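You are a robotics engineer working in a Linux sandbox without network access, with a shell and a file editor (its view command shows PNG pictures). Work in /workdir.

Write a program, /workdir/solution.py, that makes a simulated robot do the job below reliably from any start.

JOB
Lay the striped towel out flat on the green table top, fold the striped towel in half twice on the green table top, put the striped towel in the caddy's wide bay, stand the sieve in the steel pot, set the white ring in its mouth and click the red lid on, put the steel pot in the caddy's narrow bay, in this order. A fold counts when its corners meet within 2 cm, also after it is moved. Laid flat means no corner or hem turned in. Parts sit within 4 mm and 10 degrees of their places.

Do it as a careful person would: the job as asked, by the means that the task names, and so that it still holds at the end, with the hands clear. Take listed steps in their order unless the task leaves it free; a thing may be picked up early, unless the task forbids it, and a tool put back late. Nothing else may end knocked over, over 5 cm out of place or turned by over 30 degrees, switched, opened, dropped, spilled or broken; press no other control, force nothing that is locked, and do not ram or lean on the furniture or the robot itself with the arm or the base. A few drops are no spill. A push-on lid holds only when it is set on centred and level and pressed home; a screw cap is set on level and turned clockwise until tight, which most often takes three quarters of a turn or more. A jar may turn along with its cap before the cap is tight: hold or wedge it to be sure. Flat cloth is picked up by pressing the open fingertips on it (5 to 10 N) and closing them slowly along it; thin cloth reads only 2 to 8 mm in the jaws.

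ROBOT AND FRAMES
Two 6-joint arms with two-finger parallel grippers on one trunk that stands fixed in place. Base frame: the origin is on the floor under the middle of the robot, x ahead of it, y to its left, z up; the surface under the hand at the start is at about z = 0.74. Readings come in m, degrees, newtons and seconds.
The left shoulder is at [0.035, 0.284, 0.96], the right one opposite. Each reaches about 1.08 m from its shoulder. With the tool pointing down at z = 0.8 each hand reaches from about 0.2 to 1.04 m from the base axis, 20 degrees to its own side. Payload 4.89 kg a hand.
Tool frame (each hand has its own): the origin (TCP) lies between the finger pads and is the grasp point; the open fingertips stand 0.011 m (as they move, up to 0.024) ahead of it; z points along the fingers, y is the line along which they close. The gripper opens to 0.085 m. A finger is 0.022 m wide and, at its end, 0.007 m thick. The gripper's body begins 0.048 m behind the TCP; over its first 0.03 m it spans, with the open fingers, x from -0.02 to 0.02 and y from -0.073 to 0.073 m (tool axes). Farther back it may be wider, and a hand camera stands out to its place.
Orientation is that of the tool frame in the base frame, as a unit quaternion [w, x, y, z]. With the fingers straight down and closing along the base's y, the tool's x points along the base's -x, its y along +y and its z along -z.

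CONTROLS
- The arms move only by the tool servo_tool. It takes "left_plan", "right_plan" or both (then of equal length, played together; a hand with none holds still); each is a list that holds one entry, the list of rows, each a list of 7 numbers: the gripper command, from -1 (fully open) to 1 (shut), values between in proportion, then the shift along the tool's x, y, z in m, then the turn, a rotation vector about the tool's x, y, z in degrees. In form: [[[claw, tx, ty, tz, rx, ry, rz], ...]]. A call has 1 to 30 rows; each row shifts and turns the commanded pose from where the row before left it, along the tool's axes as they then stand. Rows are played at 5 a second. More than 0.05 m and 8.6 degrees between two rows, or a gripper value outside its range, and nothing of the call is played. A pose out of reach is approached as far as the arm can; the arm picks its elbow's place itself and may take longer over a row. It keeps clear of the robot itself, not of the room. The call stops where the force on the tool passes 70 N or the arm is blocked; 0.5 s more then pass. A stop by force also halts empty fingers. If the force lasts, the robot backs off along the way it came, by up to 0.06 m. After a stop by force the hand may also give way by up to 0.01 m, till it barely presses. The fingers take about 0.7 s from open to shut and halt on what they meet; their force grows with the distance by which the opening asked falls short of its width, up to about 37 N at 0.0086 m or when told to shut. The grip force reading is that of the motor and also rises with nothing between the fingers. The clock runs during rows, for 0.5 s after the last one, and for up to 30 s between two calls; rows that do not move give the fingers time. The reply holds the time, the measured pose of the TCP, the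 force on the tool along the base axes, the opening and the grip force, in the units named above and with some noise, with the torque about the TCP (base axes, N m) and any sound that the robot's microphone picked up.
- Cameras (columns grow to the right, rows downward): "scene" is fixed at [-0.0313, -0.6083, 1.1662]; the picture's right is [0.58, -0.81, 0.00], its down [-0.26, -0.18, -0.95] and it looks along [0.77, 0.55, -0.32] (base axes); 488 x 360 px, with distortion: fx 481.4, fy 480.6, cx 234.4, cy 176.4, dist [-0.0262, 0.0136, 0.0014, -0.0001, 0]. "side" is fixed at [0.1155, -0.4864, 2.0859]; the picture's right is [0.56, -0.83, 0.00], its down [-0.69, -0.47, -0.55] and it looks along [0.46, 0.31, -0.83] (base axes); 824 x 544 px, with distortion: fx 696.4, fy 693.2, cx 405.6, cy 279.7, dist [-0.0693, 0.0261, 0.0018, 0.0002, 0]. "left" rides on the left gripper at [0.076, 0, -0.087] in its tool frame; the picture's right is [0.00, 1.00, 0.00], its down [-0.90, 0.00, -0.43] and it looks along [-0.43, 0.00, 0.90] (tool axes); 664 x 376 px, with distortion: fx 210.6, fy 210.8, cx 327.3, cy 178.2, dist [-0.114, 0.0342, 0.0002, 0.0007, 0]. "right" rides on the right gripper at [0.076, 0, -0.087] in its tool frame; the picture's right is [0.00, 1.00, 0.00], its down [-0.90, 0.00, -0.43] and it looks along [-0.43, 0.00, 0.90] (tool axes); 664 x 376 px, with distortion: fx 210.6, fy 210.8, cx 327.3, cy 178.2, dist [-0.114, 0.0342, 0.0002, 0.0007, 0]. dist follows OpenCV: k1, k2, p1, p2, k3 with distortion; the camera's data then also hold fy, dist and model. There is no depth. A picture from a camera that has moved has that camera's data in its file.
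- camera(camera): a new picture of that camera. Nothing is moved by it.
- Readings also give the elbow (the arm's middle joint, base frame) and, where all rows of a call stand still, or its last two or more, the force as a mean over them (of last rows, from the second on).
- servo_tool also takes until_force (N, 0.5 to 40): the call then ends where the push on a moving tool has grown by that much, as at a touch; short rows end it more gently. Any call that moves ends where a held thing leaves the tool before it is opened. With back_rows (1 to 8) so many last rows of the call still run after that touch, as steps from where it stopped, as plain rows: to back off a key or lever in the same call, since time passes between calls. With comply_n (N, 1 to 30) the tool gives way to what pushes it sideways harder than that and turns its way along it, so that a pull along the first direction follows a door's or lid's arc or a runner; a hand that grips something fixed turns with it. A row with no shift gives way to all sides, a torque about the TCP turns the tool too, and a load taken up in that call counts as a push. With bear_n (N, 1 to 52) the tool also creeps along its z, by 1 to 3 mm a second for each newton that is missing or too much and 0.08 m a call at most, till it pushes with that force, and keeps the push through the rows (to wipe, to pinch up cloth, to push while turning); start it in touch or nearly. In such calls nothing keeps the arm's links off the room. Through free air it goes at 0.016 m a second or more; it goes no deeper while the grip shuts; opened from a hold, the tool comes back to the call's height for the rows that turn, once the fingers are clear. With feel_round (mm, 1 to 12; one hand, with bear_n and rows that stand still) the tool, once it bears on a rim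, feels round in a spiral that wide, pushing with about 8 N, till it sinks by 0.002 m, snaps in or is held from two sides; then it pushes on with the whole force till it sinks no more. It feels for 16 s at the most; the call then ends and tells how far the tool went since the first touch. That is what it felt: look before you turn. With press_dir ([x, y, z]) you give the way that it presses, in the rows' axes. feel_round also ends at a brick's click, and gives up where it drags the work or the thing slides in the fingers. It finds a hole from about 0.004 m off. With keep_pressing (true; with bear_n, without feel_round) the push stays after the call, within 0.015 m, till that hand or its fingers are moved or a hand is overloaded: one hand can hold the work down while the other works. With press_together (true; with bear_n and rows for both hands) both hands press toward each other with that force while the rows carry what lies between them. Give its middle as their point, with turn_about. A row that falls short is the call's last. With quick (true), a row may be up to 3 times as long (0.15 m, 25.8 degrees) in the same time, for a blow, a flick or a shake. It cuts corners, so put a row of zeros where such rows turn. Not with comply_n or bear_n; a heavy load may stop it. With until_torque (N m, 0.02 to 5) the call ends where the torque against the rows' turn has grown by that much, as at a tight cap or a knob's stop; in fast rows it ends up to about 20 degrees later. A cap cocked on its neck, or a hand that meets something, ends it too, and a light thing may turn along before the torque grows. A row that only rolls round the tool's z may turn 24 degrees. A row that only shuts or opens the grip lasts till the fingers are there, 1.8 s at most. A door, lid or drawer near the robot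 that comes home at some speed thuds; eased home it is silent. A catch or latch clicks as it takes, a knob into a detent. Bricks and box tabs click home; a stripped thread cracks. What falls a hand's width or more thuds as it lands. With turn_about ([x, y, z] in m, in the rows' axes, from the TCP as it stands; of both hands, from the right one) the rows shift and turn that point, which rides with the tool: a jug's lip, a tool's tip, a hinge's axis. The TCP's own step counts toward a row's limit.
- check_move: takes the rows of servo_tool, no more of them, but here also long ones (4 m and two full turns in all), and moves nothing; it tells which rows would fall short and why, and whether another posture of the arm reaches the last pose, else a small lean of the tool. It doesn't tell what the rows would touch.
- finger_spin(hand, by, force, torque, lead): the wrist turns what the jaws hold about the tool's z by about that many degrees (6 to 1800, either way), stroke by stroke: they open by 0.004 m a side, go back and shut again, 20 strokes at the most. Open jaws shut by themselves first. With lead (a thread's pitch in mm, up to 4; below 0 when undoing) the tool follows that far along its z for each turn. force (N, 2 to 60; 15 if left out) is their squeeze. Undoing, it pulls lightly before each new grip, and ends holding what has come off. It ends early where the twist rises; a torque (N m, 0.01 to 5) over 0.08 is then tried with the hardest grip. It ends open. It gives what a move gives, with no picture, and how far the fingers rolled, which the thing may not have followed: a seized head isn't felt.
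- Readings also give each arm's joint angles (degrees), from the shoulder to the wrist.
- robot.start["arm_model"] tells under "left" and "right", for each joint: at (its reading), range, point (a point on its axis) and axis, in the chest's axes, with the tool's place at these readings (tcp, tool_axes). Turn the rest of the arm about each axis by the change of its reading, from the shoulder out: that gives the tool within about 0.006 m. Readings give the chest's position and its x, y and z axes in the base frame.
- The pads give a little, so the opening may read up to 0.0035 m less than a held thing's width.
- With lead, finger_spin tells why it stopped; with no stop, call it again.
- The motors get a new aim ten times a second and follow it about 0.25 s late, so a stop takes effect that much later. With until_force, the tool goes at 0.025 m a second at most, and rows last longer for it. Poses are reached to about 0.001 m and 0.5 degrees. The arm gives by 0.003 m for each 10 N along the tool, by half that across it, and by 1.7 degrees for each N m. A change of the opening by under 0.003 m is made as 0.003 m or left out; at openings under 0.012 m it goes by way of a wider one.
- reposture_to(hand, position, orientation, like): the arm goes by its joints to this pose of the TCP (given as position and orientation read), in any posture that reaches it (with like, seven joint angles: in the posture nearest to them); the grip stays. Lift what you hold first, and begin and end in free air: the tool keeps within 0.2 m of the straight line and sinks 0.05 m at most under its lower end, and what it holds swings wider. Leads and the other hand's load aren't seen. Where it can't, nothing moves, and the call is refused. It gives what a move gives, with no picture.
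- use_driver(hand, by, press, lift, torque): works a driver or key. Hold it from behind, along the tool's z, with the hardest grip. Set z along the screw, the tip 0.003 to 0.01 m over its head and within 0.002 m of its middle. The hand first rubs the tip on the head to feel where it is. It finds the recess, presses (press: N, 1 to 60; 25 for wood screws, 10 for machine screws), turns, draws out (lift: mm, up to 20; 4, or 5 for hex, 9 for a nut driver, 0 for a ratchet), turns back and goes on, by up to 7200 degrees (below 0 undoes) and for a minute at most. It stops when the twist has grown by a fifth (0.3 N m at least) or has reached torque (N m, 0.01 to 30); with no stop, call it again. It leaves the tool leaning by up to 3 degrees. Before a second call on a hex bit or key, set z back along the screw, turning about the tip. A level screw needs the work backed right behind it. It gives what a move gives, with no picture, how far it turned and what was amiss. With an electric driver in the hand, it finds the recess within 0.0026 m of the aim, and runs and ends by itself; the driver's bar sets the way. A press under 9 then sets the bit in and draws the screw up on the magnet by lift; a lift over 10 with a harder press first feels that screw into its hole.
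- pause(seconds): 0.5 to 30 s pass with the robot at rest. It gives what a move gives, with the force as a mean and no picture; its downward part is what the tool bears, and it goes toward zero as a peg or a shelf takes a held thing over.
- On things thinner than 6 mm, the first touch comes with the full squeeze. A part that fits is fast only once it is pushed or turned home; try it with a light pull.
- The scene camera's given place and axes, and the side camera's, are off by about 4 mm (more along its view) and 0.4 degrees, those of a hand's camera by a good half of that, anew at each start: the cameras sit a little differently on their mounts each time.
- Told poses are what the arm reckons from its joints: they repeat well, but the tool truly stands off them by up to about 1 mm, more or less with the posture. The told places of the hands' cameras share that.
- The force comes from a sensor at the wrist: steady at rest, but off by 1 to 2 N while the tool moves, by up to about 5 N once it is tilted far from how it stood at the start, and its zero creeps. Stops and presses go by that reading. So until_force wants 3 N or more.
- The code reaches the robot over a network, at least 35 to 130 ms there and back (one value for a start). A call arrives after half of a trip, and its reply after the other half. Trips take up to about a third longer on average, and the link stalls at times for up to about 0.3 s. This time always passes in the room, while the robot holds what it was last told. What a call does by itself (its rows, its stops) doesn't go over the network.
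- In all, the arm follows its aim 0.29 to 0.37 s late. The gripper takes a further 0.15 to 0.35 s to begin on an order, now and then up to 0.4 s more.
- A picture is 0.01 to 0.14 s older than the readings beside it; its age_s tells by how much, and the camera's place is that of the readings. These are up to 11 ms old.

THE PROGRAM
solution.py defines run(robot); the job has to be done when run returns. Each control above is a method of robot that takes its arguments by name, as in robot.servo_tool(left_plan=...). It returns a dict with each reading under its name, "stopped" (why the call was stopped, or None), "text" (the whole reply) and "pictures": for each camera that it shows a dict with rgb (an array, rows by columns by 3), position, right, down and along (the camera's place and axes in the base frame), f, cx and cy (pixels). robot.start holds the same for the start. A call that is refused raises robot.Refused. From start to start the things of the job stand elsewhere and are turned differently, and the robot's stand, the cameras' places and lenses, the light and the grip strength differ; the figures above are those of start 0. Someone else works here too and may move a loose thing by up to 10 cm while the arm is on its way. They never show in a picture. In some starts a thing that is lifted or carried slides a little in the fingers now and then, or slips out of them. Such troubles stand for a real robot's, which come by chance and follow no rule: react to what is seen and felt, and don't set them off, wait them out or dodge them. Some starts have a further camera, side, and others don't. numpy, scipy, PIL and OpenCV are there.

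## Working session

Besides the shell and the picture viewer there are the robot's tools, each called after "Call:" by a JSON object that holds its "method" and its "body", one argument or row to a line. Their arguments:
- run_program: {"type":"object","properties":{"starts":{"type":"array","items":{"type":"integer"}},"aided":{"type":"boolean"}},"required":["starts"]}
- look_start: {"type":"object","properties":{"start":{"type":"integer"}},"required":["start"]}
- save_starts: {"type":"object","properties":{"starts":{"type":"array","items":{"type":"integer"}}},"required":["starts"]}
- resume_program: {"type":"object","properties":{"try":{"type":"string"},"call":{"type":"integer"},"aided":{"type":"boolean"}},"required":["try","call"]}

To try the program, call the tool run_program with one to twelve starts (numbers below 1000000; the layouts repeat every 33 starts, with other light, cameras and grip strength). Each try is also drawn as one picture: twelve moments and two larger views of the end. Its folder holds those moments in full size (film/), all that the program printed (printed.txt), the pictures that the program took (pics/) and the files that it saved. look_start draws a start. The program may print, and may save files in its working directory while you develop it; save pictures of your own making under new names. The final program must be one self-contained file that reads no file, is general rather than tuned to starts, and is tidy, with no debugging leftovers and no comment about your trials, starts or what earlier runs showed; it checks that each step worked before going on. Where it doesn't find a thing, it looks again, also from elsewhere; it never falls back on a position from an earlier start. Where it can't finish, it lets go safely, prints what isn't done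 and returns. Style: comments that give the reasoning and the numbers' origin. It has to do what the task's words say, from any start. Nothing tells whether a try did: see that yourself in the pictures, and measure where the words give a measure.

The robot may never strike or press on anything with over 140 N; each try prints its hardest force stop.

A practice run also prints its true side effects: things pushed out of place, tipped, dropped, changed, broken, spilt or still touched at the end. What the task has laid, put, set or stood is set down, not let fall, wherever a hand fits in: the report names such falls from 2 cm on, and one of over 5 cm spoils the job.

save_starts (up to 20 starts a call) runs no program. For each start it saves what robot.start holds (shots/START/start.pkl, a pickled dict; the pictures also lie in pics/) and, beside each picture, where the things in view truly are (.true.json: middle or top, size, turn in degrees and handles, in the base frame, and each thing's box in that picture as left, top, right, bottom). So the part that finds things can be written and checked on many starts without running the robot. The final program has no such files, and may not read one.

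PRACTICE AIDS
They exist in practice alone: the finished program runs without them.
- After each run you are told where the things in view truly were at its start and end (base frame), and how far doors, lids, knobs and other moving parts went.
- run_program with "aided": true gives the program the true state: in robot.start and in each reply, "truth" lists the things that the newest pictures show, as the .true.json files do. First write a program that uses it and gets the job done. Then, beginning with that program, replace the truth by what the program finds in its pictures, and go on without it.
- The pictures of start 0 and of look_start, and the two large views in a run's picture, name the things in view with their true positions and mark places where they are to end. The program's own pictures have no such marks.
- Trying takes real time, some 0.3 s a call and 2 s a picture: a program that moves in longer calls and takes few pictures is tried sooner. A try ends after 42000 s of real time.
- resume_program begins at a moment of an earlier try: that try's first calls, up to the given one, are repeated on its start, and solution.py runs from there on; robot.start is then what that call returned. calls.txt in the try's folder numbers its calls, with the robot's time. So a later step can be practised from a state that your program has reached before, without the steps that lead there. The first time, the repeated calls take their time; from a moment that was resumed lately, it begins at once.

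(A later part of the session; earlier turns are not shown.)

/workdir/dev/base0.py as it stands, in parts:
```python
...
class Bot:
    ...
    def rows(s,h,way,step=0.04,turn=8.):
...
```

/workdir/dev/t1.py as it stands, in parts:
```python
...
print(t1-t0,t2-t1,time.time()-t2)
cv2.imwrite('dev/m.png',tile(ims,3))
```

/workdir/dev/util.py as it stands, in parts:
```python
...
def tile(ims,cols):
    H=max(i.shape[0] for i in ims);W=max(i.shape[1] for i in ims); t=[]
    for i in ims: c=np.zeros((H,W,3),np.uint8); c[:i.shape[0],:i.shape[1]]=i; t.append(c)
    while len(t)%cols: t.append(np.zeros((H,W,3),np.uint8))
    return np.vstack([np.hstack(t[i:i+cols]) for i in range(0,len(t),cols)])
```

```bash
cd /workdir; for d in $(ls -dv runs/005_*); do echo "== $d"; grep -E "^\{|TRUE|^hang|^hem|^trail|^span|FLAT|FOLD|TROUBLE|!!|reach" $d/log.txt | sed -E 's/TRUE \[\[.*\]\] //; s/np.float64//g' | cut -c1-150; done
```

```text
== runs/005_start0
{'close': 6, 'rounds': 4, 'drop': 0.008, 'letgo': 0.04, 'roll1': 0, 'w2': 0.06, 'lean2': 0, 'roll2': 0}
   open 0.25 top 0.797 d01,23,03,12,02,13 [105, 200, 173, 161, 261, 119]
hang [1.0162, 0.238] 0.9412
   open 0.3 top 0.972 d01,23,03,12,02,13 [182, 237, 324, 316, 443, 166]
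trail [0.662, 0.136] 0.0 74.2369 0
span 0.47
   open 0.57 top 0.76 d01,23,03,12,02,13 [272, 231, 386, 395, 484, 189]
   open 0.57 top 0.76 d01,23,03,12,02,13 [272, 231, 386, 395, 484, 189]
hem [0.9006, 0.452] [0.7065, 0.1015] [((-28.97651922640372), 0), ((-28.976519226403717), 0)]
   open 0.93 top 0.761 d01,23,03,12,02,13 [263, 240, 412, 389, 479, 467]
hem [0.8817, 0.38] [0.8921, -0.0318] [((1.4398093831276695), 0), ((1.4398093831276597), 6)]
   open 0.94 top 0.759 d01,23,03,12,02,13 [262, 244, 408, 401, 482, 472]
hem [0.8887, 0.3733] [0.8952, -0.0315] [((0.9101025315305975), 0), ((0.9101025315305726), 6)]
   open 0.93 top 0.758 d01,23,03,12,02,13 [257, 229, 397, 405, 460, 477]
TROUBLE the towel doesn't lie flat
== runs/005_start1
{'close': 6, 'rounds': 4, 'drop': 0.008, 'letgo': 0.04, 'roll1': 65, 'w2': 0.03, 'lean2': 20, 'roll2': 35}
   open 0.22 top 0.797 d01,23,03,12,02,13 [87, 184, 153, 175, 257, 128]
hang [0.9923, 0.3812] 0.5294
   open 0.3 top 0.968 d01,23,03,12,02,13 [100, 231, 230, 332, 383, 195]
trail [0.7599, 0.1874] 1.0 69.4428 12
span 0.47
   open 0.49 top 0.76 d01,23,03,12,02,13 [259, 258, 254, 384, 495, 155]
hem [0.8791, 0.4575] [0.696, 0.116] [((-28.202203961935616), 0), ((-28.20220396193561), 0)]
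   open 0.5 top 0.765 d01,23,03,12,02,13 [259, 255, 252, 388, 489, 162]
hem [0.876, 0.4553] [0.6867, 0.1177] [((-29.271315581314564), 0), ((-29.271315581314596), 0)]
[28] t=60.9 +1.8 11 rows  | l [0.8894, 0.4066, 0.9124] e=[-93.4, 32.1, -142.6] F=[-0.4, 0.1, -0.7] w=0.0 | r [0.7674, 0.1282, 0.9119] e=[-215.4, 64.7,
[29] t=64.5 +3.6 18 rows  | l [0.7602, 0.3749, 0.8481] e=[102.4, 0.4, 80.1] F=[0.0, -0.1, 0.0] w=0.0 | r [0.7599, 0.0641, 0.8476] e=[102.1, 0.6, 79.6]
   open 0.36 top 0.775 d01,23,03,12,02,13 [216, 7, 172, 104, 179, 104]
   open 0.36 top 0.775 d01,23,03,12,02,13 [216, 7, 172, 104, 179, 104]
   open 0.36 top 0.775 d01,23,03,12,02,13 [216, 7, 172, 104, 179, 104]
hang [0.9078, 0.27] 1.0
   open 0.36 top 0.775 d01,23,03,12,02,13 [214, 6, 171, 109, 176, 109]
   open 0.36 top 0.775 d01,23,03,12,02,13 [214, 6, 171, 109, 176, 109]
   open 0.36 top 0.775 d01,23,03,12,02,13 [214, 6, 171, 109, 176, 109]
TROUBLE the towel doesn't lie flat
== runs/005_start2
{'close': 6, 'rounds': 4, 'drop': 0.008, 'letgo': 0.04, 'roll1': 0, 'w2': 0.03, 'lean2': 0, 'roll2': 0}
   open 0.2 top 0.809 d01,23,03,12,02,13 [93, 50, 224, 186, 268, 149]
hang [1.0049, 0.356] 0.8627
   open 0.21 top 0.807 d01,23,03,12,02,13 [93, 50, 227, 188, 270, 152]
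hang [0.8456, 0.2027] 0.7529
   open 0.24 top 0.971 d01,23,03,12,02,13 [128, 84, 312, 281, 358, 239]
trail [0.69, 0.238] 0.0 55.0047 8
[20] t=43.3 +3.0 2 rows {'until_force': 3.5} | l [0.5681, 0.4183, 1.0532] e=[-1.5, -33.7, -1.8] F=[-0.5, -1.4, 0.3] w=0.0027 | r [0.5688, 0.0141, 1.05
span 0.3892
   open 0.5 top 0.771 d01,23,03,12,02,13 [132, 128, 390, 400, 461, 303]
hem [0.7673, 0.3793] [0.8205, -0.024] [((7.517572956620227), 0), ((7.517572956620217), 0)]
   open 0.5 top 0.775 d01,23,03,12,02,13 [134, 127, 395, 403, 466, 306]
hem [0.7652, 0.3772] [0.82, -0.028] [((7.696841786011473), 0), ((7.696841786011465), 0)]
   open 0.95 top 0.76 d01,23,03,12,02,13 [267, 264, 408, 398, 485, 479]
TROUBLE the towel doesn't lie flat
== runs/005_start3
{'close': 3, 'rounds': 4, 'drop': 0.008, 'letgo': 0.04, 'roll1': 0, 'w2': 0.06, 'lean2': 20, 'roll2': 35}
   open 0.18 top 0.809 d01,23,03,12,02,13 [84, 144, 159, 162, 245, 114]
hang [1.0779, 0.2682] 0.4765
   open 0.23 top 0.972 d01,23,03,12,02,13 [56, 99, 366, 335, 383, 312]
trail [0.808, 0.182] 0.7059 102.0 34
[13] t=31.5 +3.8 2 rows {'until_force': 3.5} | l [0.5723, 0.4496, 1.0513] e=[-1.6, -1.4, -3.7] F=[0.0, -3.6, -0.4] w=0.0024 | r [0.5744, -0.0192, 1.05
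span 0.4538
   open 0.64 top 0.76 d01,23,03,12,02,13 [271, 160, 392, 405, 498, 248]
   open 0.64 top 0.76 d01,23,03,12,02,13 [271, 160, 392, 405, 498, 248]
hem [0.84, 0.4774] [0.69, 0.1] [((-21.674649119024153), 0), ((-21.67464911902418), 0)]
   open 0.7 top 0.761 d01,23,03,12,02,13 [272, 173, 365, 383, 500, 210]
hem [0.644, 0.428] [0.644, 0.03] [((-1.3322676295501878e-15), 0), ((0.0), 0)]
   open 0.93 top 0.757 d01,23,03,12,02,13 [255, 215, 385, 374, 486, 402]
hem [0.872, 0.412] [0.9134, 0.0094] [((5.866125488967427), 0), ((5.866125488967434), 16)]
   open 0.93 top 0.756 d01,23,03,12,02,13 [268, 196, 371, 409, 490, 408]
TROUBLE the towel doesn't lie flat
== runs/005_start5
{'close': 3, 'rounds': 4, 'drop': 0.008, 'letgo': 0.04, 'roll1': 65, 'w2': 0.03, 'lean2': 20, 'roll2': 35}
   open 0.23 top 0.793 d01,23,03,12,02,13 [82, 181, 147, 175, 256, 114]
hang [1.023, 0.278] 1.0
   open 0.32 top 0.974 d01,23,03,12,02,13 [192, 226, 324, 300, 418, 148]
trail [0.794, 0.092] 0.0 69.1833 4
span 0.47
   open 0.59 top 0.757 d01,23,03,12,02,13 [198, 240, 404, 392, 497, 226]
hem [0.6981, 0.2696] [0.8853, -0.09] [((27.50286818062773), 0), ((27.50286818062774), 0)]
   open 0.58 top 0.767 d01,23,03,12,02,13 [188, 265, 402, 316, 495, 230]
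hem [0.6457, 0.3657] [0.646, -0.038] [((0.04054902331730936), 0), ((0.040549023317318245), 0)]
   open 0.58 top 0.763 d01,23,03,12,02,13 [188, 266, 385, 305, 491, 233]
hem [0.646, 0.37] [0.696, -0.022] [((7.268884921647503), 0), ((7.268884921647512), 0)]
[38] t=89.4 +3.6 14 rows  | l [0.6594, 0.328, 0.7669] e=[-0.8, -0.6, -1.1] F=[0.5, 0.3, 0.2] w=0.0028 | r [0.6591, 0.0105, 0.7676] e=[-1.1, 1.1, -0.4]
   open 0.59 top 0.77 d01,23,03,12,02,13 [156, 271, 357, 314, 466, 223]
TROUBLE the towel doesn't lie flat
== runs/005_start8
{'close': 3, 'rounds': 4, 'drop': 0.008, 'letgo': 0.04, 'roll1': 0, 'w2': 0.06, 'lean2': 20, 'roll2': 35}
   open 0.21 top 0.807 d01,23,03,12,02,13 [91, 169, 170, 165, 254, 128]
hang [1.0152, 0.3428] 0.6471
   open 0.34 top 0.97 d01,23,03,12,02,13 [99, 212, 275, 323, 393, 187]
trail [0.7219, 0.1646] 1.0 96.8479 0
span 0.47
   open 0.62 top 0.758 d01,23,03,12,02,13 [258, 249, 362, 376, 499, 145]
hang [0.9139, -0.0356] 0.3018
   open 0.32 top 0.97 d01,23,03,12,02,13 [213, 168, 353, 344, 445, 234]
trail [0.672, 0.142] 0.0 76.218 0
span 0.47
   open 0.59 top 0.761 d01,23,03,12,02,13 [247, 259, 396, 382, 494, 178]
hang [0.9, 0.464] 0.0
   open 0.31 top 0.976 d01,23,03,12,02,13 [231, 196, 329, 330, 435, 215]
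trail [0.818, 0.168] 0.0 101.324 36
span 0.47
   open 0.6 top 0.758 d01,23,03,12,02,13 [260, 264, 388, 384, 501, 160]
hang [0.926, 0.464] 0.0
   open 0.2 top 0.977 d01,23,03,12,02,13 [246, 66, 352, 146, 330, 179]
trail [0.78, 0.204] 0.0 98.375 28
[61] t=147.2 +3.0 2 rows {'until_force': 3.5} | l [0.5698, 0.4301, 1.0528] e=[-1.3, -23.9, -2.2] F=[0.0, -3.6, -0.6] w=0.002 | r [0.5706, 0.0065, 1.05
span 0.4086
   open 0.73 top 0.762 d01,23,03,12,02,13 [259, 106, 389, 395, 494, 319]
TROUBLE the towel doesn't lie flat
== runs/005_start10
{'close': 6, 'rounds': 4, 'drop': 0.008, 'letgo': 0.04, 'roll1': 0, 'w2': 0.03, 'lean2': 20, 'roll2': 35}
   open 0.2 top 0.81 d01,23,03,12,02,13 [89, 160, 149, 164, 250, 113]
hang [1.0136, 0.2992] 0.6471
   open 0.33 top 0.974 d01,23,03,12,02,13 [165, 260, 238, 343, 415, 209]
trail [0.8183, 0.1361] 1.0 93.5736 22
span 0.47
   open 0.42 top 0.768 d01,23,03,12,02,13 [241, 231, 292, 366, 490, 137]
   open 0.42 top 0.768 d01,23,03,12,02,13 [241, 231, 292, 366, 490, 137]
hem [0.912, 0.386] [0.722, 0.064] [((-30.54324459994514), 0), ((-30.54324459994517), 0)]
[23] t=48.9 +1.3 10 rows  | l [0.9029, 0.3475, 0.8574] e=[-77.7, 31.6, -197.6] F=[0.4, 0.1, -0.4] w=0.0023 | r [0.7528, 0.089, 0.8569] e=[-227.8, 70.9
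   open 0.31 top 0.781 d01,23,03,12,02,13 [243, 224, 239, 142, 371, 102]
hang [0.894, 0.078] 1.0
   open 0.29 top 0.967 d01,23,03,12,02,13 [234, 185, 309, 343, 458, 160]
trail [0.7528, 0.0701] 0.3603 55.0907 0
span 0.47
   open 0.57 top 0.762 d01,23,03,12,02,13 [264, 203, 397, 380, 494, 199]
hem [0.69, 0.2532] [0.8881, -0.098] [((29.42376748829383), 0), ((29.423767488293834), 0)]
   open 0.57 top 0.759 d01,23,03,12,02,13 [263, 202, 394, 379, 490, 198]
TROUBLE the towel doesn't lie flat
== runs/005_start16
{'close': 3, 'rounds': 4, 'drop': 0.008, 'letgo': 0.04, 'roll1': 0, 'w2': 0.03, 'lean2': 0, 'roll2': 0}
   open 0.2 top 0.809 d01,23,03,12,02,13 [89, 120, 162, 179, 266, 75]
hang [1.004, 0.2136] 0.3529
   open 0.28 top 0.963 d01,23,03,12,02,13 [157, 197, 287, 347, 431, 177]
trail [0.6965, 0.1127] 1.0 89.0717 0
span 0.47
   open 0.54 top 0.76 d01,23,03,12,02,13 [250, 201, 303, 356, 497, 173]
hem [0.8403, 0.414] [0.772, 0.006] [((-9.50720139951016), 0), ((-9.507201399510166), 0)]
   open 0.56 top 0.759 d01,23,03,12,02,13 [242, 207, 302, 373, 500, 182]
hem [0.8387, 0.414] [0.752, 0.006] [((-12.00184945054651), 0), ((-12.001849450546537), 0)]
[28] t=65.8 +3.5 14 rows  | l [0.6583, 0.3406, 0.7674] e=[-0.9, 0.0, -0.6] F=[1.0, -0.1, 0.3] w=0.0023 | r [0.6592, -0.0015, 0.7662] e=[-0.0, -0.9, -1
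   open 0.75 top 0.764 d01,23,03,12,02,13 [137, 269, 414, 364, 475, 377]
hem [0.902, 0.366] [0.8788, -0.0491] [((-3.2015965707177214), 0), ((-3.201596570717733), 0)]
   open 0.98 top 0.752 d01,23,03,12,02,13 [274, 261, 404, 404, 492, 477]
TROUBLE the towel doesn't lie flat
== runs/005_start18
{'close': 6, 'rounds': 4, 'drop': 0.008, 'letgo': 0.04, 'roll1': 65, 'w2': 0.06, 'lean2': 20, 'roll2': 35}
   open 0.21 top 0.806 d01,23,03,12,02,13 [87, 91, 173, 161, 247, 90]
hang [0.9018, 0.23] 0.9375
   open 0.36 top 0.965 d01,23,03,12,02,13 [193, 251, 278, 229, 58, 418]
trail [0.7199, 0.1301] 0.4632 72.2276 0
   open 0.38 top 0.781 d01,23,03,12,02,13 [196, 66, 71, 245, 72, 257]
hang [0.791, 0.4698] 0.5882
   open 0.28 top 0.972 d01,23,03,12,02,13 [39, 58, 292, 369, 341, 320]
trail [0.808, 0.178] 0.0 103.4385 36
[28] t=60.9 +3.0 2 rows {'until_force': 3.5} | l [0.6007, 0.3668, 1.0546] e=[-0.5, -32.2, -0.4] F=[0.0, -1.0, 0.0] w=0.0023 | r [0.6005, -0.0397, 1.05
span 0.3915
   open 0.63 top 0.772 d01,23,03,12,02,13 [258, 17, 335, 400, 322, 403]
hem [0.92, 0.37] [0.9444, -0.0521] [((3.310749093603862), 0), ((3.310749093603871), 16)]
   open 0.63 top 0.762 d01,23,03,12,02,13 [267, 30, 344, 386, 322, 388]
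hem [0.932, 0.372] [0.9333, -0.0381] [((0.1834144198961205), 0), ((0.1834144198961276), 16)]
   open 0.63 top 0.766 d01,23,03,12,02,13 [267, 22, 340, 383, 331, 376]
TROUBLE the towel doesn't lie flat
== runs/005_start22
{'close': 3, 'rounds': 4, 'drop': 0.008, 'letgo': 0.04, 'roll1': 65, 'w2': 0.03, 'lean2': 20, 'roll2': 35}
   open 0.22 top 0.799 d01,23,03,12,02,13 [94, 185, 147, 177, 263, 131]
hang [0.852, 0.164] 0.3474
   open 0.27 top 0.999 d01,23,03,12,02,13 [145, 91, 336, 221, 342, 209]
trail [0.91, 0.692] 0.0 -20.8141 None
   open 0.27 top 0.798 d01,23,03,12,02,13 [24, 81, 162, 175, 167, 167]
hang [0.7126, 0.2264] 1.0
   open 0.28 top 0.972 d01,23,03,12,02,13 [140, 65, 319, 344, 372, 298]
trail [0.746, 0.166] 0.0 57.5397 6
[26] t=58.9 +2.3 2 rows {'until_force': 3.5} | l [0.617, 0.3587, 1.054] e=[-0.9, -41.3, -1.0] F=[-0.6, -2.5, 0.0] w=0.0024 | r [0.6174, -0.0268, 1.050
span 0.3705
   open 0.47 top 0.771 d01,23,03,12,02,13 [36, 67, 402, 407, 442, 369]
hem [0.7986, 0.3246] [0.877, -0.068] [((11.285662741498175), 0), ((11.285662741498196), 2)]
[34] t=78.5 +1.7 10 rows  | l [0.8798, 0.3013, 0.9287] e=[-148.1, -25.9, -126.3] F=[0.3, 0.1, -0.3] w=0.0007 | r [0.9249, -0.0198, 0.9281] e=[-103.0, 
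   open 0.5 top 0.775 d01,23,03,12,02,13 [35, 76, 407, 406, 439, 378]
hem [0.785, 0.3303] [0.874, -0.066] [((12.659258199308692), 0), ((12.659258199308677), 2)]
   open 0.51 top 0.777 d01,23,03,12,02,13 [35, 78, 411, 407, 440, 381]
   open 0.51 top 0.777 d01,23,03,12,02,13 [35, 78, 411, 407, 440, 381]
TROUBLE the towel doesn't lie flat
== runs/005_start26
{'close': 6, 'rounds': 4, 'drop': 0.008, 'letgo': 0.04, 'roll1': 65, 'w2': 0.06, 'lean2': 0, 'roll2': 0}
   open 0.23 top 0.812 d01,23,03,12,02,13 [81, 115, 192, 185, 263, 115]
hang [0.9123, 0.4016] 1.0
   open 0.25 top 0.796 d01,23,03,12,02,13 [81, 110, 194, 181, 259, 117]
hang [0.7957, 0.2556] 0.3882
   open 0.24 top 0.98 d01,23,03,12,02,13 [88, 70, 331, 235, 321, 243]
trail [0.852, 0.78] 0.0 -17.387 None
[16] t=34.0 +1.4 2 rows  | r [0.7859, 0.1616, 1.065] e=[-1.2, -0.4, -15.0] F=[-0.3, 0.0, -0.8] w=0.0304 right hand out of reach, approached as far as 
   open 0.23 top 0.801 d01,23,03,12,02,13 [71, 61, 136, 74, 133, 103]
hang [0.7782, 0.3562] 0.9375
[24] t=54.0 +4.6 30 rows  | l [0.7587, 0.1054, 1.2361] e=[1.6, -456.6, 253.5] F=[0.2, -0.4, -0.5] w=0.0 !! stopped in row 19 (left hand): the held thi
   open 0.2 top 0.794 d01,23,03,12,02,13 [60, 48, 24, 86, 27, 44]
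hang [0.856, 0.102] 0.5
   open 0.25 top 0.969 d01,23,03,12,02,13 [149, 149, 270, 309, 377, 176]
trail [0.7044, 0.26] 1.0 57.0 14
[37] t=82.6 +2.8 2 rows {'until_force': 3.5} | l [0.5708, 0.4839, 1.0528] e=[-1.3, -22.1, -2.2] F=[0.1, -2.1, -0.3] w=0.0026 | r [0.5713, 0.0572, 1.05
span 0.4117
   open 0.6 top 0.761 d01,23,03,12,02,13 [263, 154, 402, 387, 491, 242]
TROUBLE the towel doesn't lie flat
== runs/005_start31
{'close': 3, 'rounds': 4, 'drop': 0.008, 'letgo': 0.04, 'roll1': 65, 'w2': 0.06, 'lean2': 20, 'roll2': 35}
   open 0.19 top 0.805 d01,23,03,12,02,13 [87, 137, 134, 171, 255, 70]
hang [0.808, 0.172] 0.6618
   open 0.23 top 0.97 d01,23,03,12,02,13 [93, 31, 337, 259, 333, 264]
trail [0.85, 0.704] 0.0 -25.7661 None
[10] t=18.7 +1.9 2 rows  | r [0.7885, 0.0519, 1.0719] e=[-1.7, -0.1, -8.1] F=[0.2, 0.0, 0.0] w=0.0296 right hand out of reach, approached as far as th
   open 0.23 top 0.814 d01,23,03,12,02,13 [60, 31, 158, 198, 155, 207]
hang [0.6713, 0.2167] 0.9375
   open 0.26 top 0.969 d01,23,03,12,02,13 [77, 112, 319, 312, 384, 253]
trail [0.752, 0.148] 0.0 71.3682 4
[26] t=55.4 +2.7 2 rows {'until_force': 3.5} | l [0.5746, 0.3708, 1.0536] e=[-0.6, -28.2, -1.4] F=[0.0, -2.0, 0.1] w=0.0029 | r [0.5747, -0.0427, 1.05
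span 0.3985
   open 0.62 top 0.762 d01,23,03,12,02,13 [185, 80, 400, 395, 477, 316]
hem [0.7886, 0.3917] [0.728, -0.004] [((-8.706806256188392), 0), ((-8.706806256188358), 0)]
   open 0.91 top 0.76 d01,23,03,12,02,13 [261, 204, 407, 395, 486, 438]
hem [0.8784, 0.3436] [0.876, -0.07] [((-0.32617536619428833), 0), ((-0.32617536619430254), 0)]
   open 0.96 top 0.758 d01,23,03,12,02,13 [271, 196, 375, 410, 491, 414]
TROUBLE the towel doesn't lie flat
```

```bash
cd /workdir
cat > dev/seq.py <<'E'
import sys,glob,cv2,numpy as np
sys.path.insert(0,'dev'); from util import tile
sc=float(sys.argv[1]); cols=int(sys.argv[2]); rows=[]
for d in sys.argv[3:]:
    ims=[]
    for f in sorted(glob.glob(f'runs/{d}/v*.png')):
        im=cv2.resize(cv2.imread(f),None,fx=sc,fy=sc,interpolation=cv2.INTER_AREA)
        cv2.putText(im,d.split('start')[-1],(im.shape[1]-45,14),0,0.45,(255,255,255),1); ims.append(im)
    if ims: rows.append(tile(ims,cols))
cv2.imwrite('dev/m.png',np.vstack(rows))
E
python3 dev/seq.py 0.6 6 005_start{0,2,3,5,16,31}
```

```text
(no output)
```

View /workdir/dev/m.png

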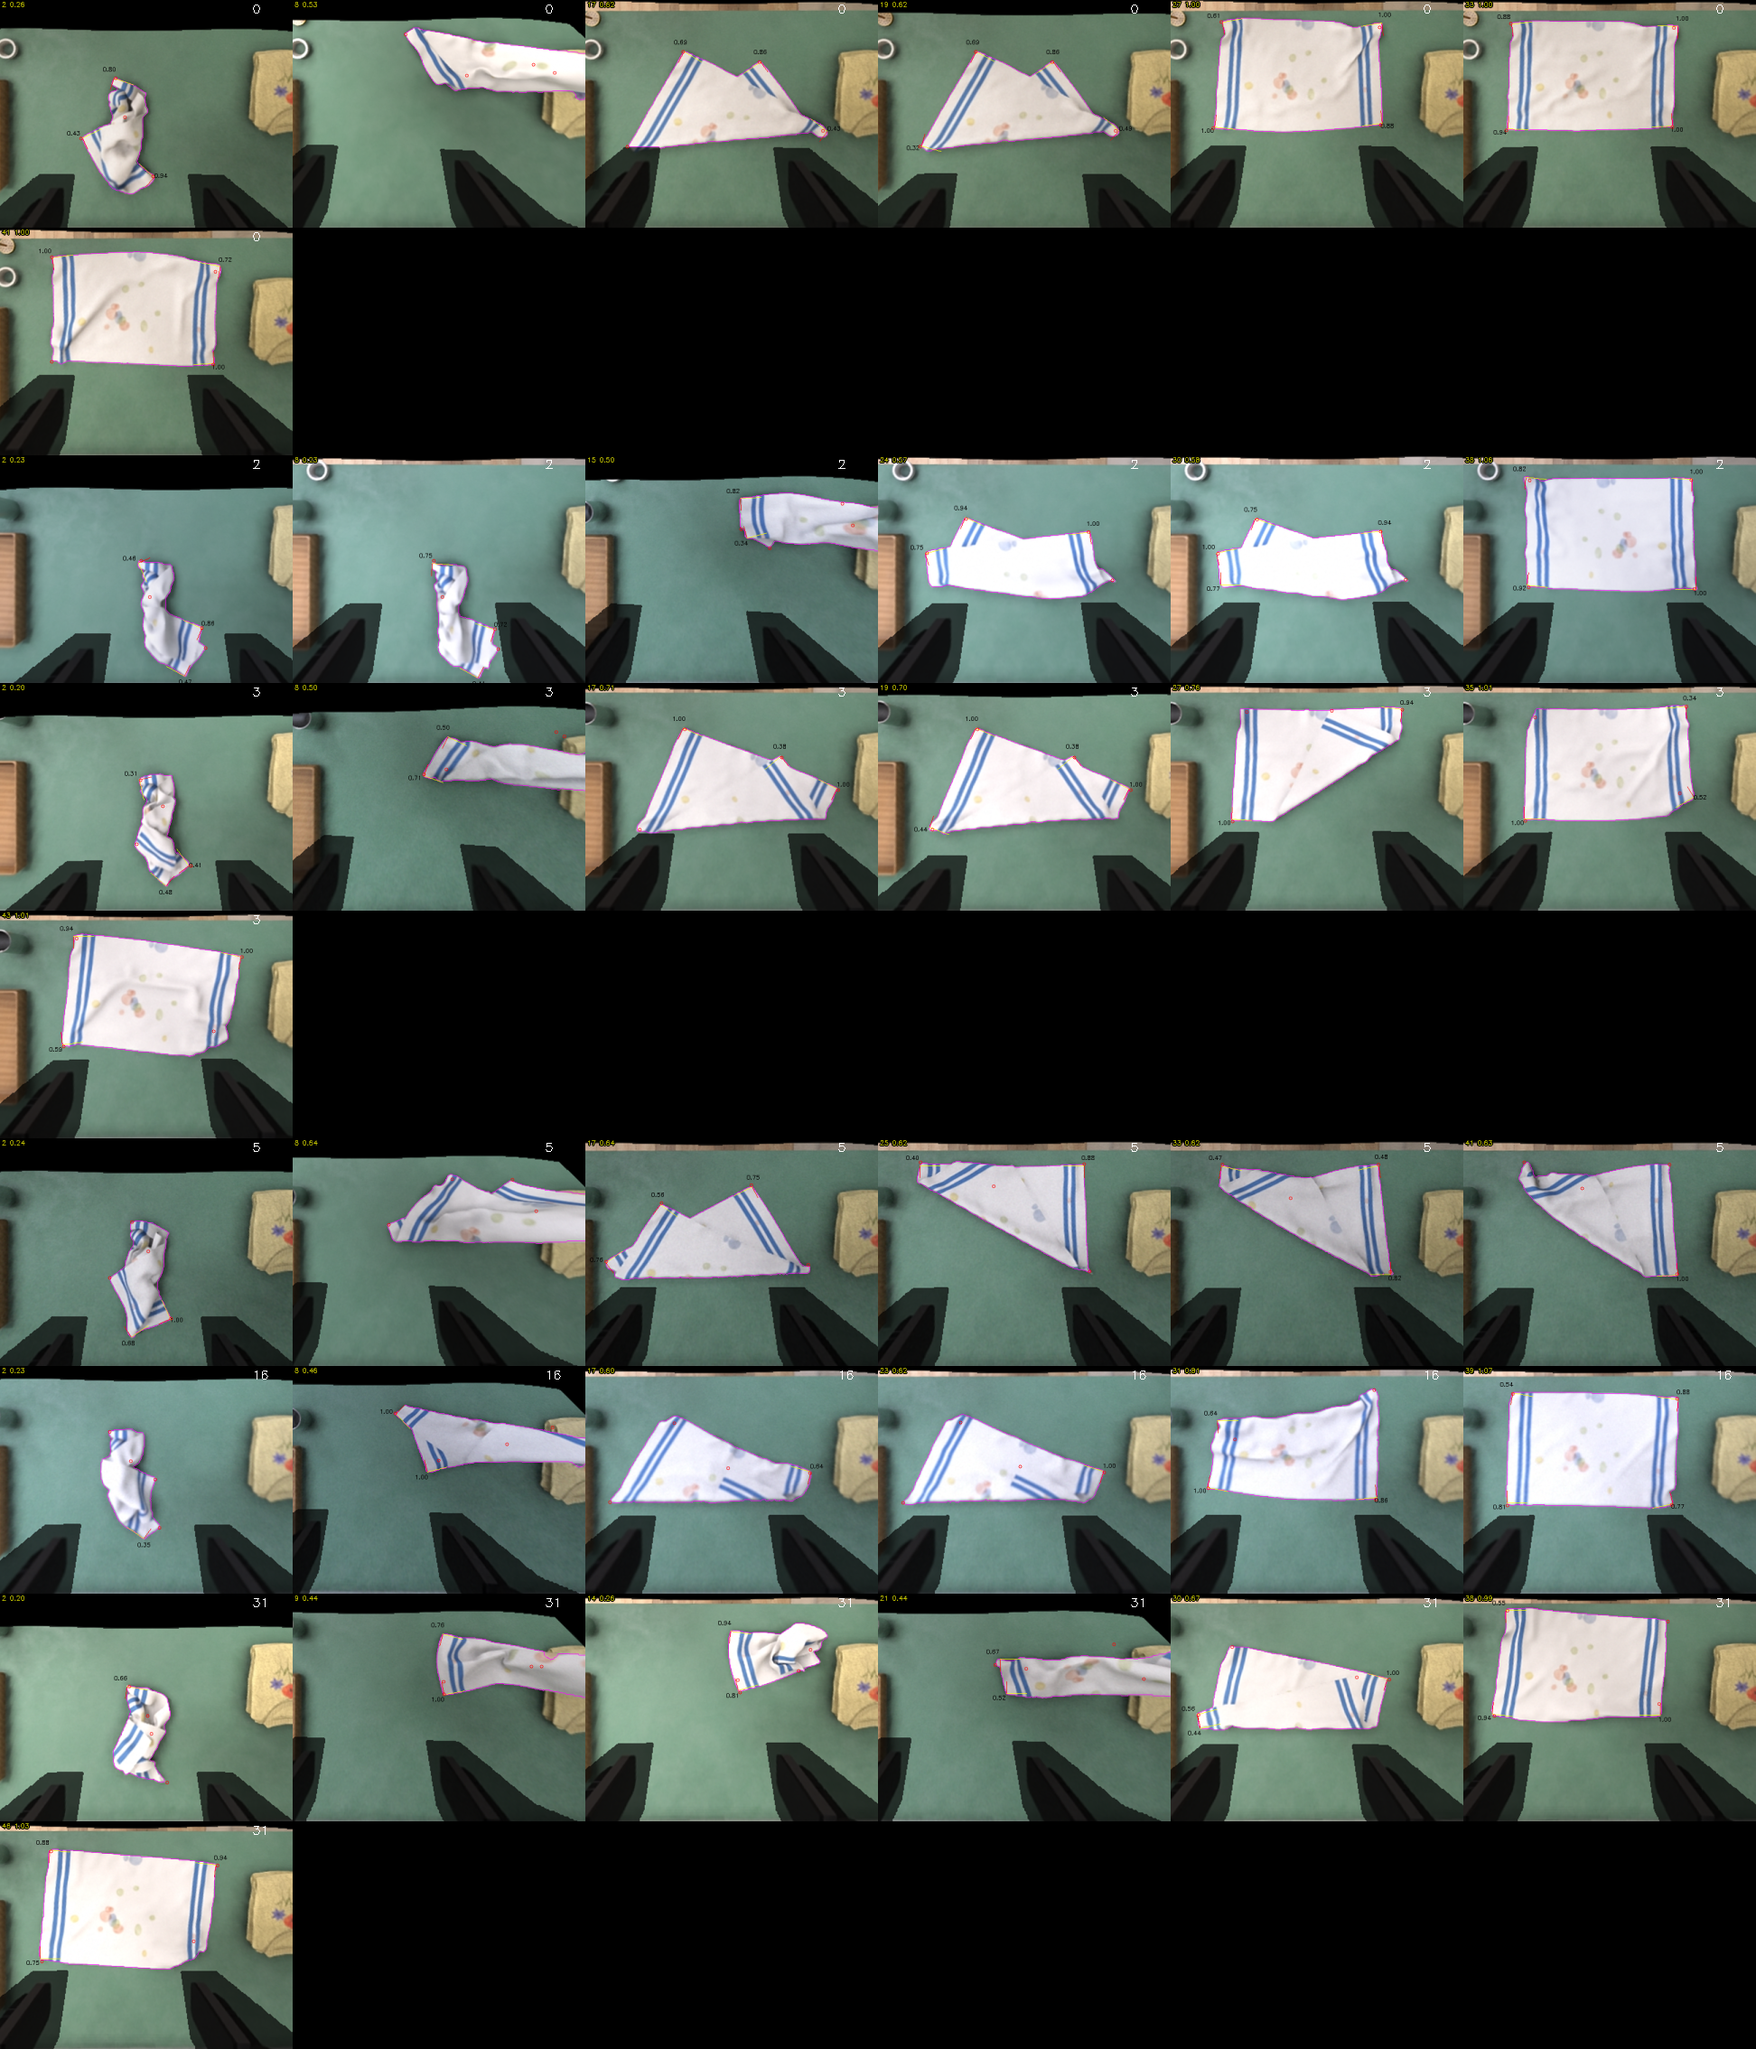

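```bash
cd /workdir; wc -l src/*.py dev/*.py; cat src/a_geom.py src/b_move.py
```

```text
  116 src/a_geom.py
   82 src/b_move.py
  259 src/c_see.py
  292 src/d_towel.py
   42 src/z_debug.py
   54 dev/base0.py
  106 dev/base1.py
   12 dev/build.py
   19 dev/e1.py
   35 dev/e2.py
   11 dev/e3.py
   28 dev/fake.py
   13 dev/mont.py
   10 dev/seq.py
   10 dev/t1.py
    8 dev/t2.py
   13 dev/util.py
 1110 total
import cv2
import numpy as np
from scipy.spatial.transform import Rotation

# ----------------------------------------------------------------------------------------------
# Geometry. Lengths are in m, angles in degrees, all in the base frame.
# ----------------------------------------------------------------------------------------------

HANDS = ("left", "right")
TABLE_Z = 0.74                     # given with the task; every contact with the top is made by force
UP = np.array([0.0, 0.0, 1.0])
DOWN = np.diag([-1.0, 1.0, -1.0])  # fingers down, closing along y, camera on the robot's side
OPEN = 0.085

# From the arm model: where each arm's first axis meets shoulder height, the sideways offset of the
# wrist, the two wrist links (the second with the hand) and the upper arm plus forearm (0.817).
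ARM_BASE = {"left": np.array([0.06, 0.42, 0.96]), "right": np.array([0.06, -0.42, 0.96])}
WRIST_OFFSET, WRIST_LINK, HAND_LENGTH = 0.127, 0.1, 0.242
ARM_SPAN = 0.80                    # keeps the elbow some 20 degrees short of straight


class Trouble(Exception):
    """A step can't be finished; the text says what is amiss."""


def unit(v):
    v = np.asarray(v, float)
    return v / max(np.linalg.norm(v), 1e-9)


def dist(a, b):
    return float(np.linalg.norm(np.asarray(a, float) - np.asarray(b, float)))


def heading(deg):
    return np.array([np.cos(np.radians(deg)), np.sin(np.radians(deg))])


def bearing(v):
    return float(np.degrees(np.arctan2(v[1], v[0])))


def across(v):
    """v turned a quarter turn anticlockwise."""
    return np.array([-v[1], v[0]])


def wrap(deg, period=360.0):
    return (deg + period / 2) % period - period / 2


def at(xy, z):
    return np.array([xy[0], xy[1], z], float)


def turn(axis, deg):
    return Rotation.from_rotvec(unit(axis) * np.radians(deg)).as_matrix()


def hand_axes(yaw=0.0, lean=0.0, toward=None):
    """Fingers down, turned by yaw, then leant so that they point to the bearing `toward`.

    Without `toward` the lean is about the closing line, which keeps both fingertips level.
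    """
    h = heading(yaw if toward is None else toward)
    return turn([h[1], -h[0], 0], lean) @ turn(UP, yaw) @ DOWN


def tip_length(opening):
    """How far the fingertips stand ahead of the TCP: a 57 mm link, fitted to 0.011 and 0.024."""
    s = opening / 2 / 0.057 - 0.11
    return 0.024 - 0.057 * (1 - np.sqrt(1 - s * s))


def radial(hand, p):
    return bearing(np.asarray(p)[:2] - ARM_BASE[hand][:2])


def reaches(hand, p, axes):
    """Whether upper arm and forearm span the way to the wrist for this pose of the TCP."""
    w = np.asarray(p) - HAND_LENGTH * axes[:, 2] - ARM_BASE[hand]
    swing = np.degrees(np.arcsin(min(1.0, WRIST_OFFSET / np.hypot(w[0], w[1]))))
    along = at(heading(bearing(w) + (swing if hand == "left" else -swing)), 0)
    w = w - WRIST_LINK * unit(np.cross(axes[:, 2], np.cross(UP, along)))
    return np.hypot(w @ along, w[2]) < ARM_SPAN


def least_lean(hand, p, yaw, toward=None, most=80):
    """The smallest lean with which the hand gets to p, or None."""
    for lean in range(0, most + 1, 2):
        if reaches(hand, p, hand_axes(yaw, lean, toward)):
            return lean
    return None


def carry_pose(hand, p, yaw=0.0):
    """The most upright pose at p, leaning away from the shoulder where reach asks for it."""
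    toward = radial(hand, p)
    lean = least_lean(hand, p, yaw, toward)
    return np.array(p, float), hand_axes(yaw, 80 if lean is None else lean, toward)


def project(picture, points):
    """Pixels of points in a picture; NaN behind the camera or far outside its field."""
    d = np.asarray(points, float) - picture["position"]
    depth = d @ picture["along"]
    depth = np.where(depth > 1e-3, depth, np.nan)
    x, y = d @ picture["right"] / depth, d @ picture["down"] / depth
    k1, k2, p1, p2, k3 = picture["dist"]
    r2 = x * x + y * y
    k = np.where(r2 < 4.5, 1 + r2 * (k1 + r2 * (k2 + r2 * k3)), np.nan)
    u = x * k + 2 * p1 * x * y + p2 * (r2 + 2 * x * x)
    v = y * k + p1 * (r2 + 2 * y * y) + 2 * p2 * x * y
    return np.stack([picture["cx"] + picture["f"] * u, picture["cy"] + picture["fy"] * v], -1)


# ----------------------------------------------------------------------------------------------
# Moving
# ----------------------------------------------------------------------------------------------

class To:
    """A waypoint. What is left out stays as it is; `rows` is the least time, in fifths of a second."""

    def __init__(self, p=None, axes=None, opening=None, rows=1):
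        self.p, self.axes, self.opening, self.rows = p, axes, opening, rows


class Arms:
    """Turns waypoints in the base frame into servo_tool's rows and keeps the latest readings."""

    def __init__(self, robot):
        self.robot, self.reply = robot, robot.start
        self.aim = {h: self.pose(h) for h in HANDS}
        self.opening = {h: min(OPEN, self.width(h)) for h in HANDS}
        self.opening = {h: 0.0 if self.reply[h + '_gripper_force'] > 20 else self.opening[h] for h in HANDS}  #DBG

    def pose(self, hand):
        w, x, y, z = self.reply[hand + "_orientation"]
        return np.array(self.reply[hand + "_position"]), Rotation.from_quat([x, y, z, w]).as_matrix()

    def width(self, hand):
        return self.reply[hand + "_gripper_width"]

    def force(self, hand):
        return np.array(self.reply.get(hand + "_mean force", self.reply[hand + "_ft_force"]))

    def picture(self, camera):
        reply = self.robot.camera(camera=camera)
        dbg_picture(camera, reply)  #DBG
        return reply["pictures"][camera]

    def pause(self, seconds=0.5):
        self.reply = self.robot.pause(seconds=seconds)
        dbg_call(self, 'pause', HANDS)  #DBG

    def move(self, ways, **options):
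        """Plays {hand: [To, ...]}; the hands' legs run in step. True if nothing cut the move short."""
        # A little under servo_tool's limits of 0.05 m and 8.6 degrees a row; quick rows may be longer.
        step, swing = (0.09, 20.0) if options.get("quick") else (0.045, 8.3)
        rows = {h: [] for h in ways}
        for i in range(max(map(len, ways.values()))):
            legs, count = {}, 1
            for hand, way in ways.items():
                to = way[i] if i < len(way) else To()
                p, axes = self.aim[hand]
                goal = (p if to.p is None else np.array(to.p, float), axes if to.axes is None else to.axes)
                spin = Rotation.from_matrix(axes.T @ goal[1]).as_rotvec(degrees=True)
                count = max(count, to.rows, int(np.ceil(max(dist(goal[0], p) / step, dist(spin, 0) / swing))))
                legs[hand] = goal, spin, self.opening[hand] if to.opening is None else to.opening
            for hand, (goal, spin, opening) in legs.items():
                p, axes = self.aim[hand]
                for w in np.linspace(self.opening[hand], opening, count + 1)[1:]:
                    claw = np.clip(1 - 2 * w / OPEN, -1, 1)
                    rows[hand].append([float(v) for v in (claw, *(axes.T @ (goal[0] - p) / count), *(spin / count))])
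                    axes = axes @ Rotation.from_rotvec(spin / count, degrees=True).as_matrix()
                self.aim[hand], self.opening[hand] = goal, opening
        whole = True
        for first in range(0, len(next(iter(rows.values()))), 30):
            plans = {h + "_plan": [r[first:first + 30]] for h, r in rows.items()}
            self.reply = self.robot.servo_tool(**plans, **options)
            dbg_call(self, f'{len(next(iter(plans.values()))[0])} rows {options or ""}', ways)  #DBG
            if self.reply["stopped"]:
                whole = False
                break
        for hand in ways:
            # Rows go on from the robot's last aim, not from the reading, so the aim is only taken
            # from the reading where the two have parted by more than the arm's lag.
            p, axes = self.pose(hand)
            off = dist(p, self.aim[hand][0])
            twist = np.degrees(Rotation.from_matrix(axes.T @ self.aim[hand][1]).magnitude())
            if "bear_n" in options:
                self.aim[hand] = p + 0.0003 * options["bear_n"] * axes[:, 2], self.aim[hand][1]
            elif not whole or off > 0.008 or twist > 3:
                self.aim[hand] = p, axes
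                whole = False
        return whole
```

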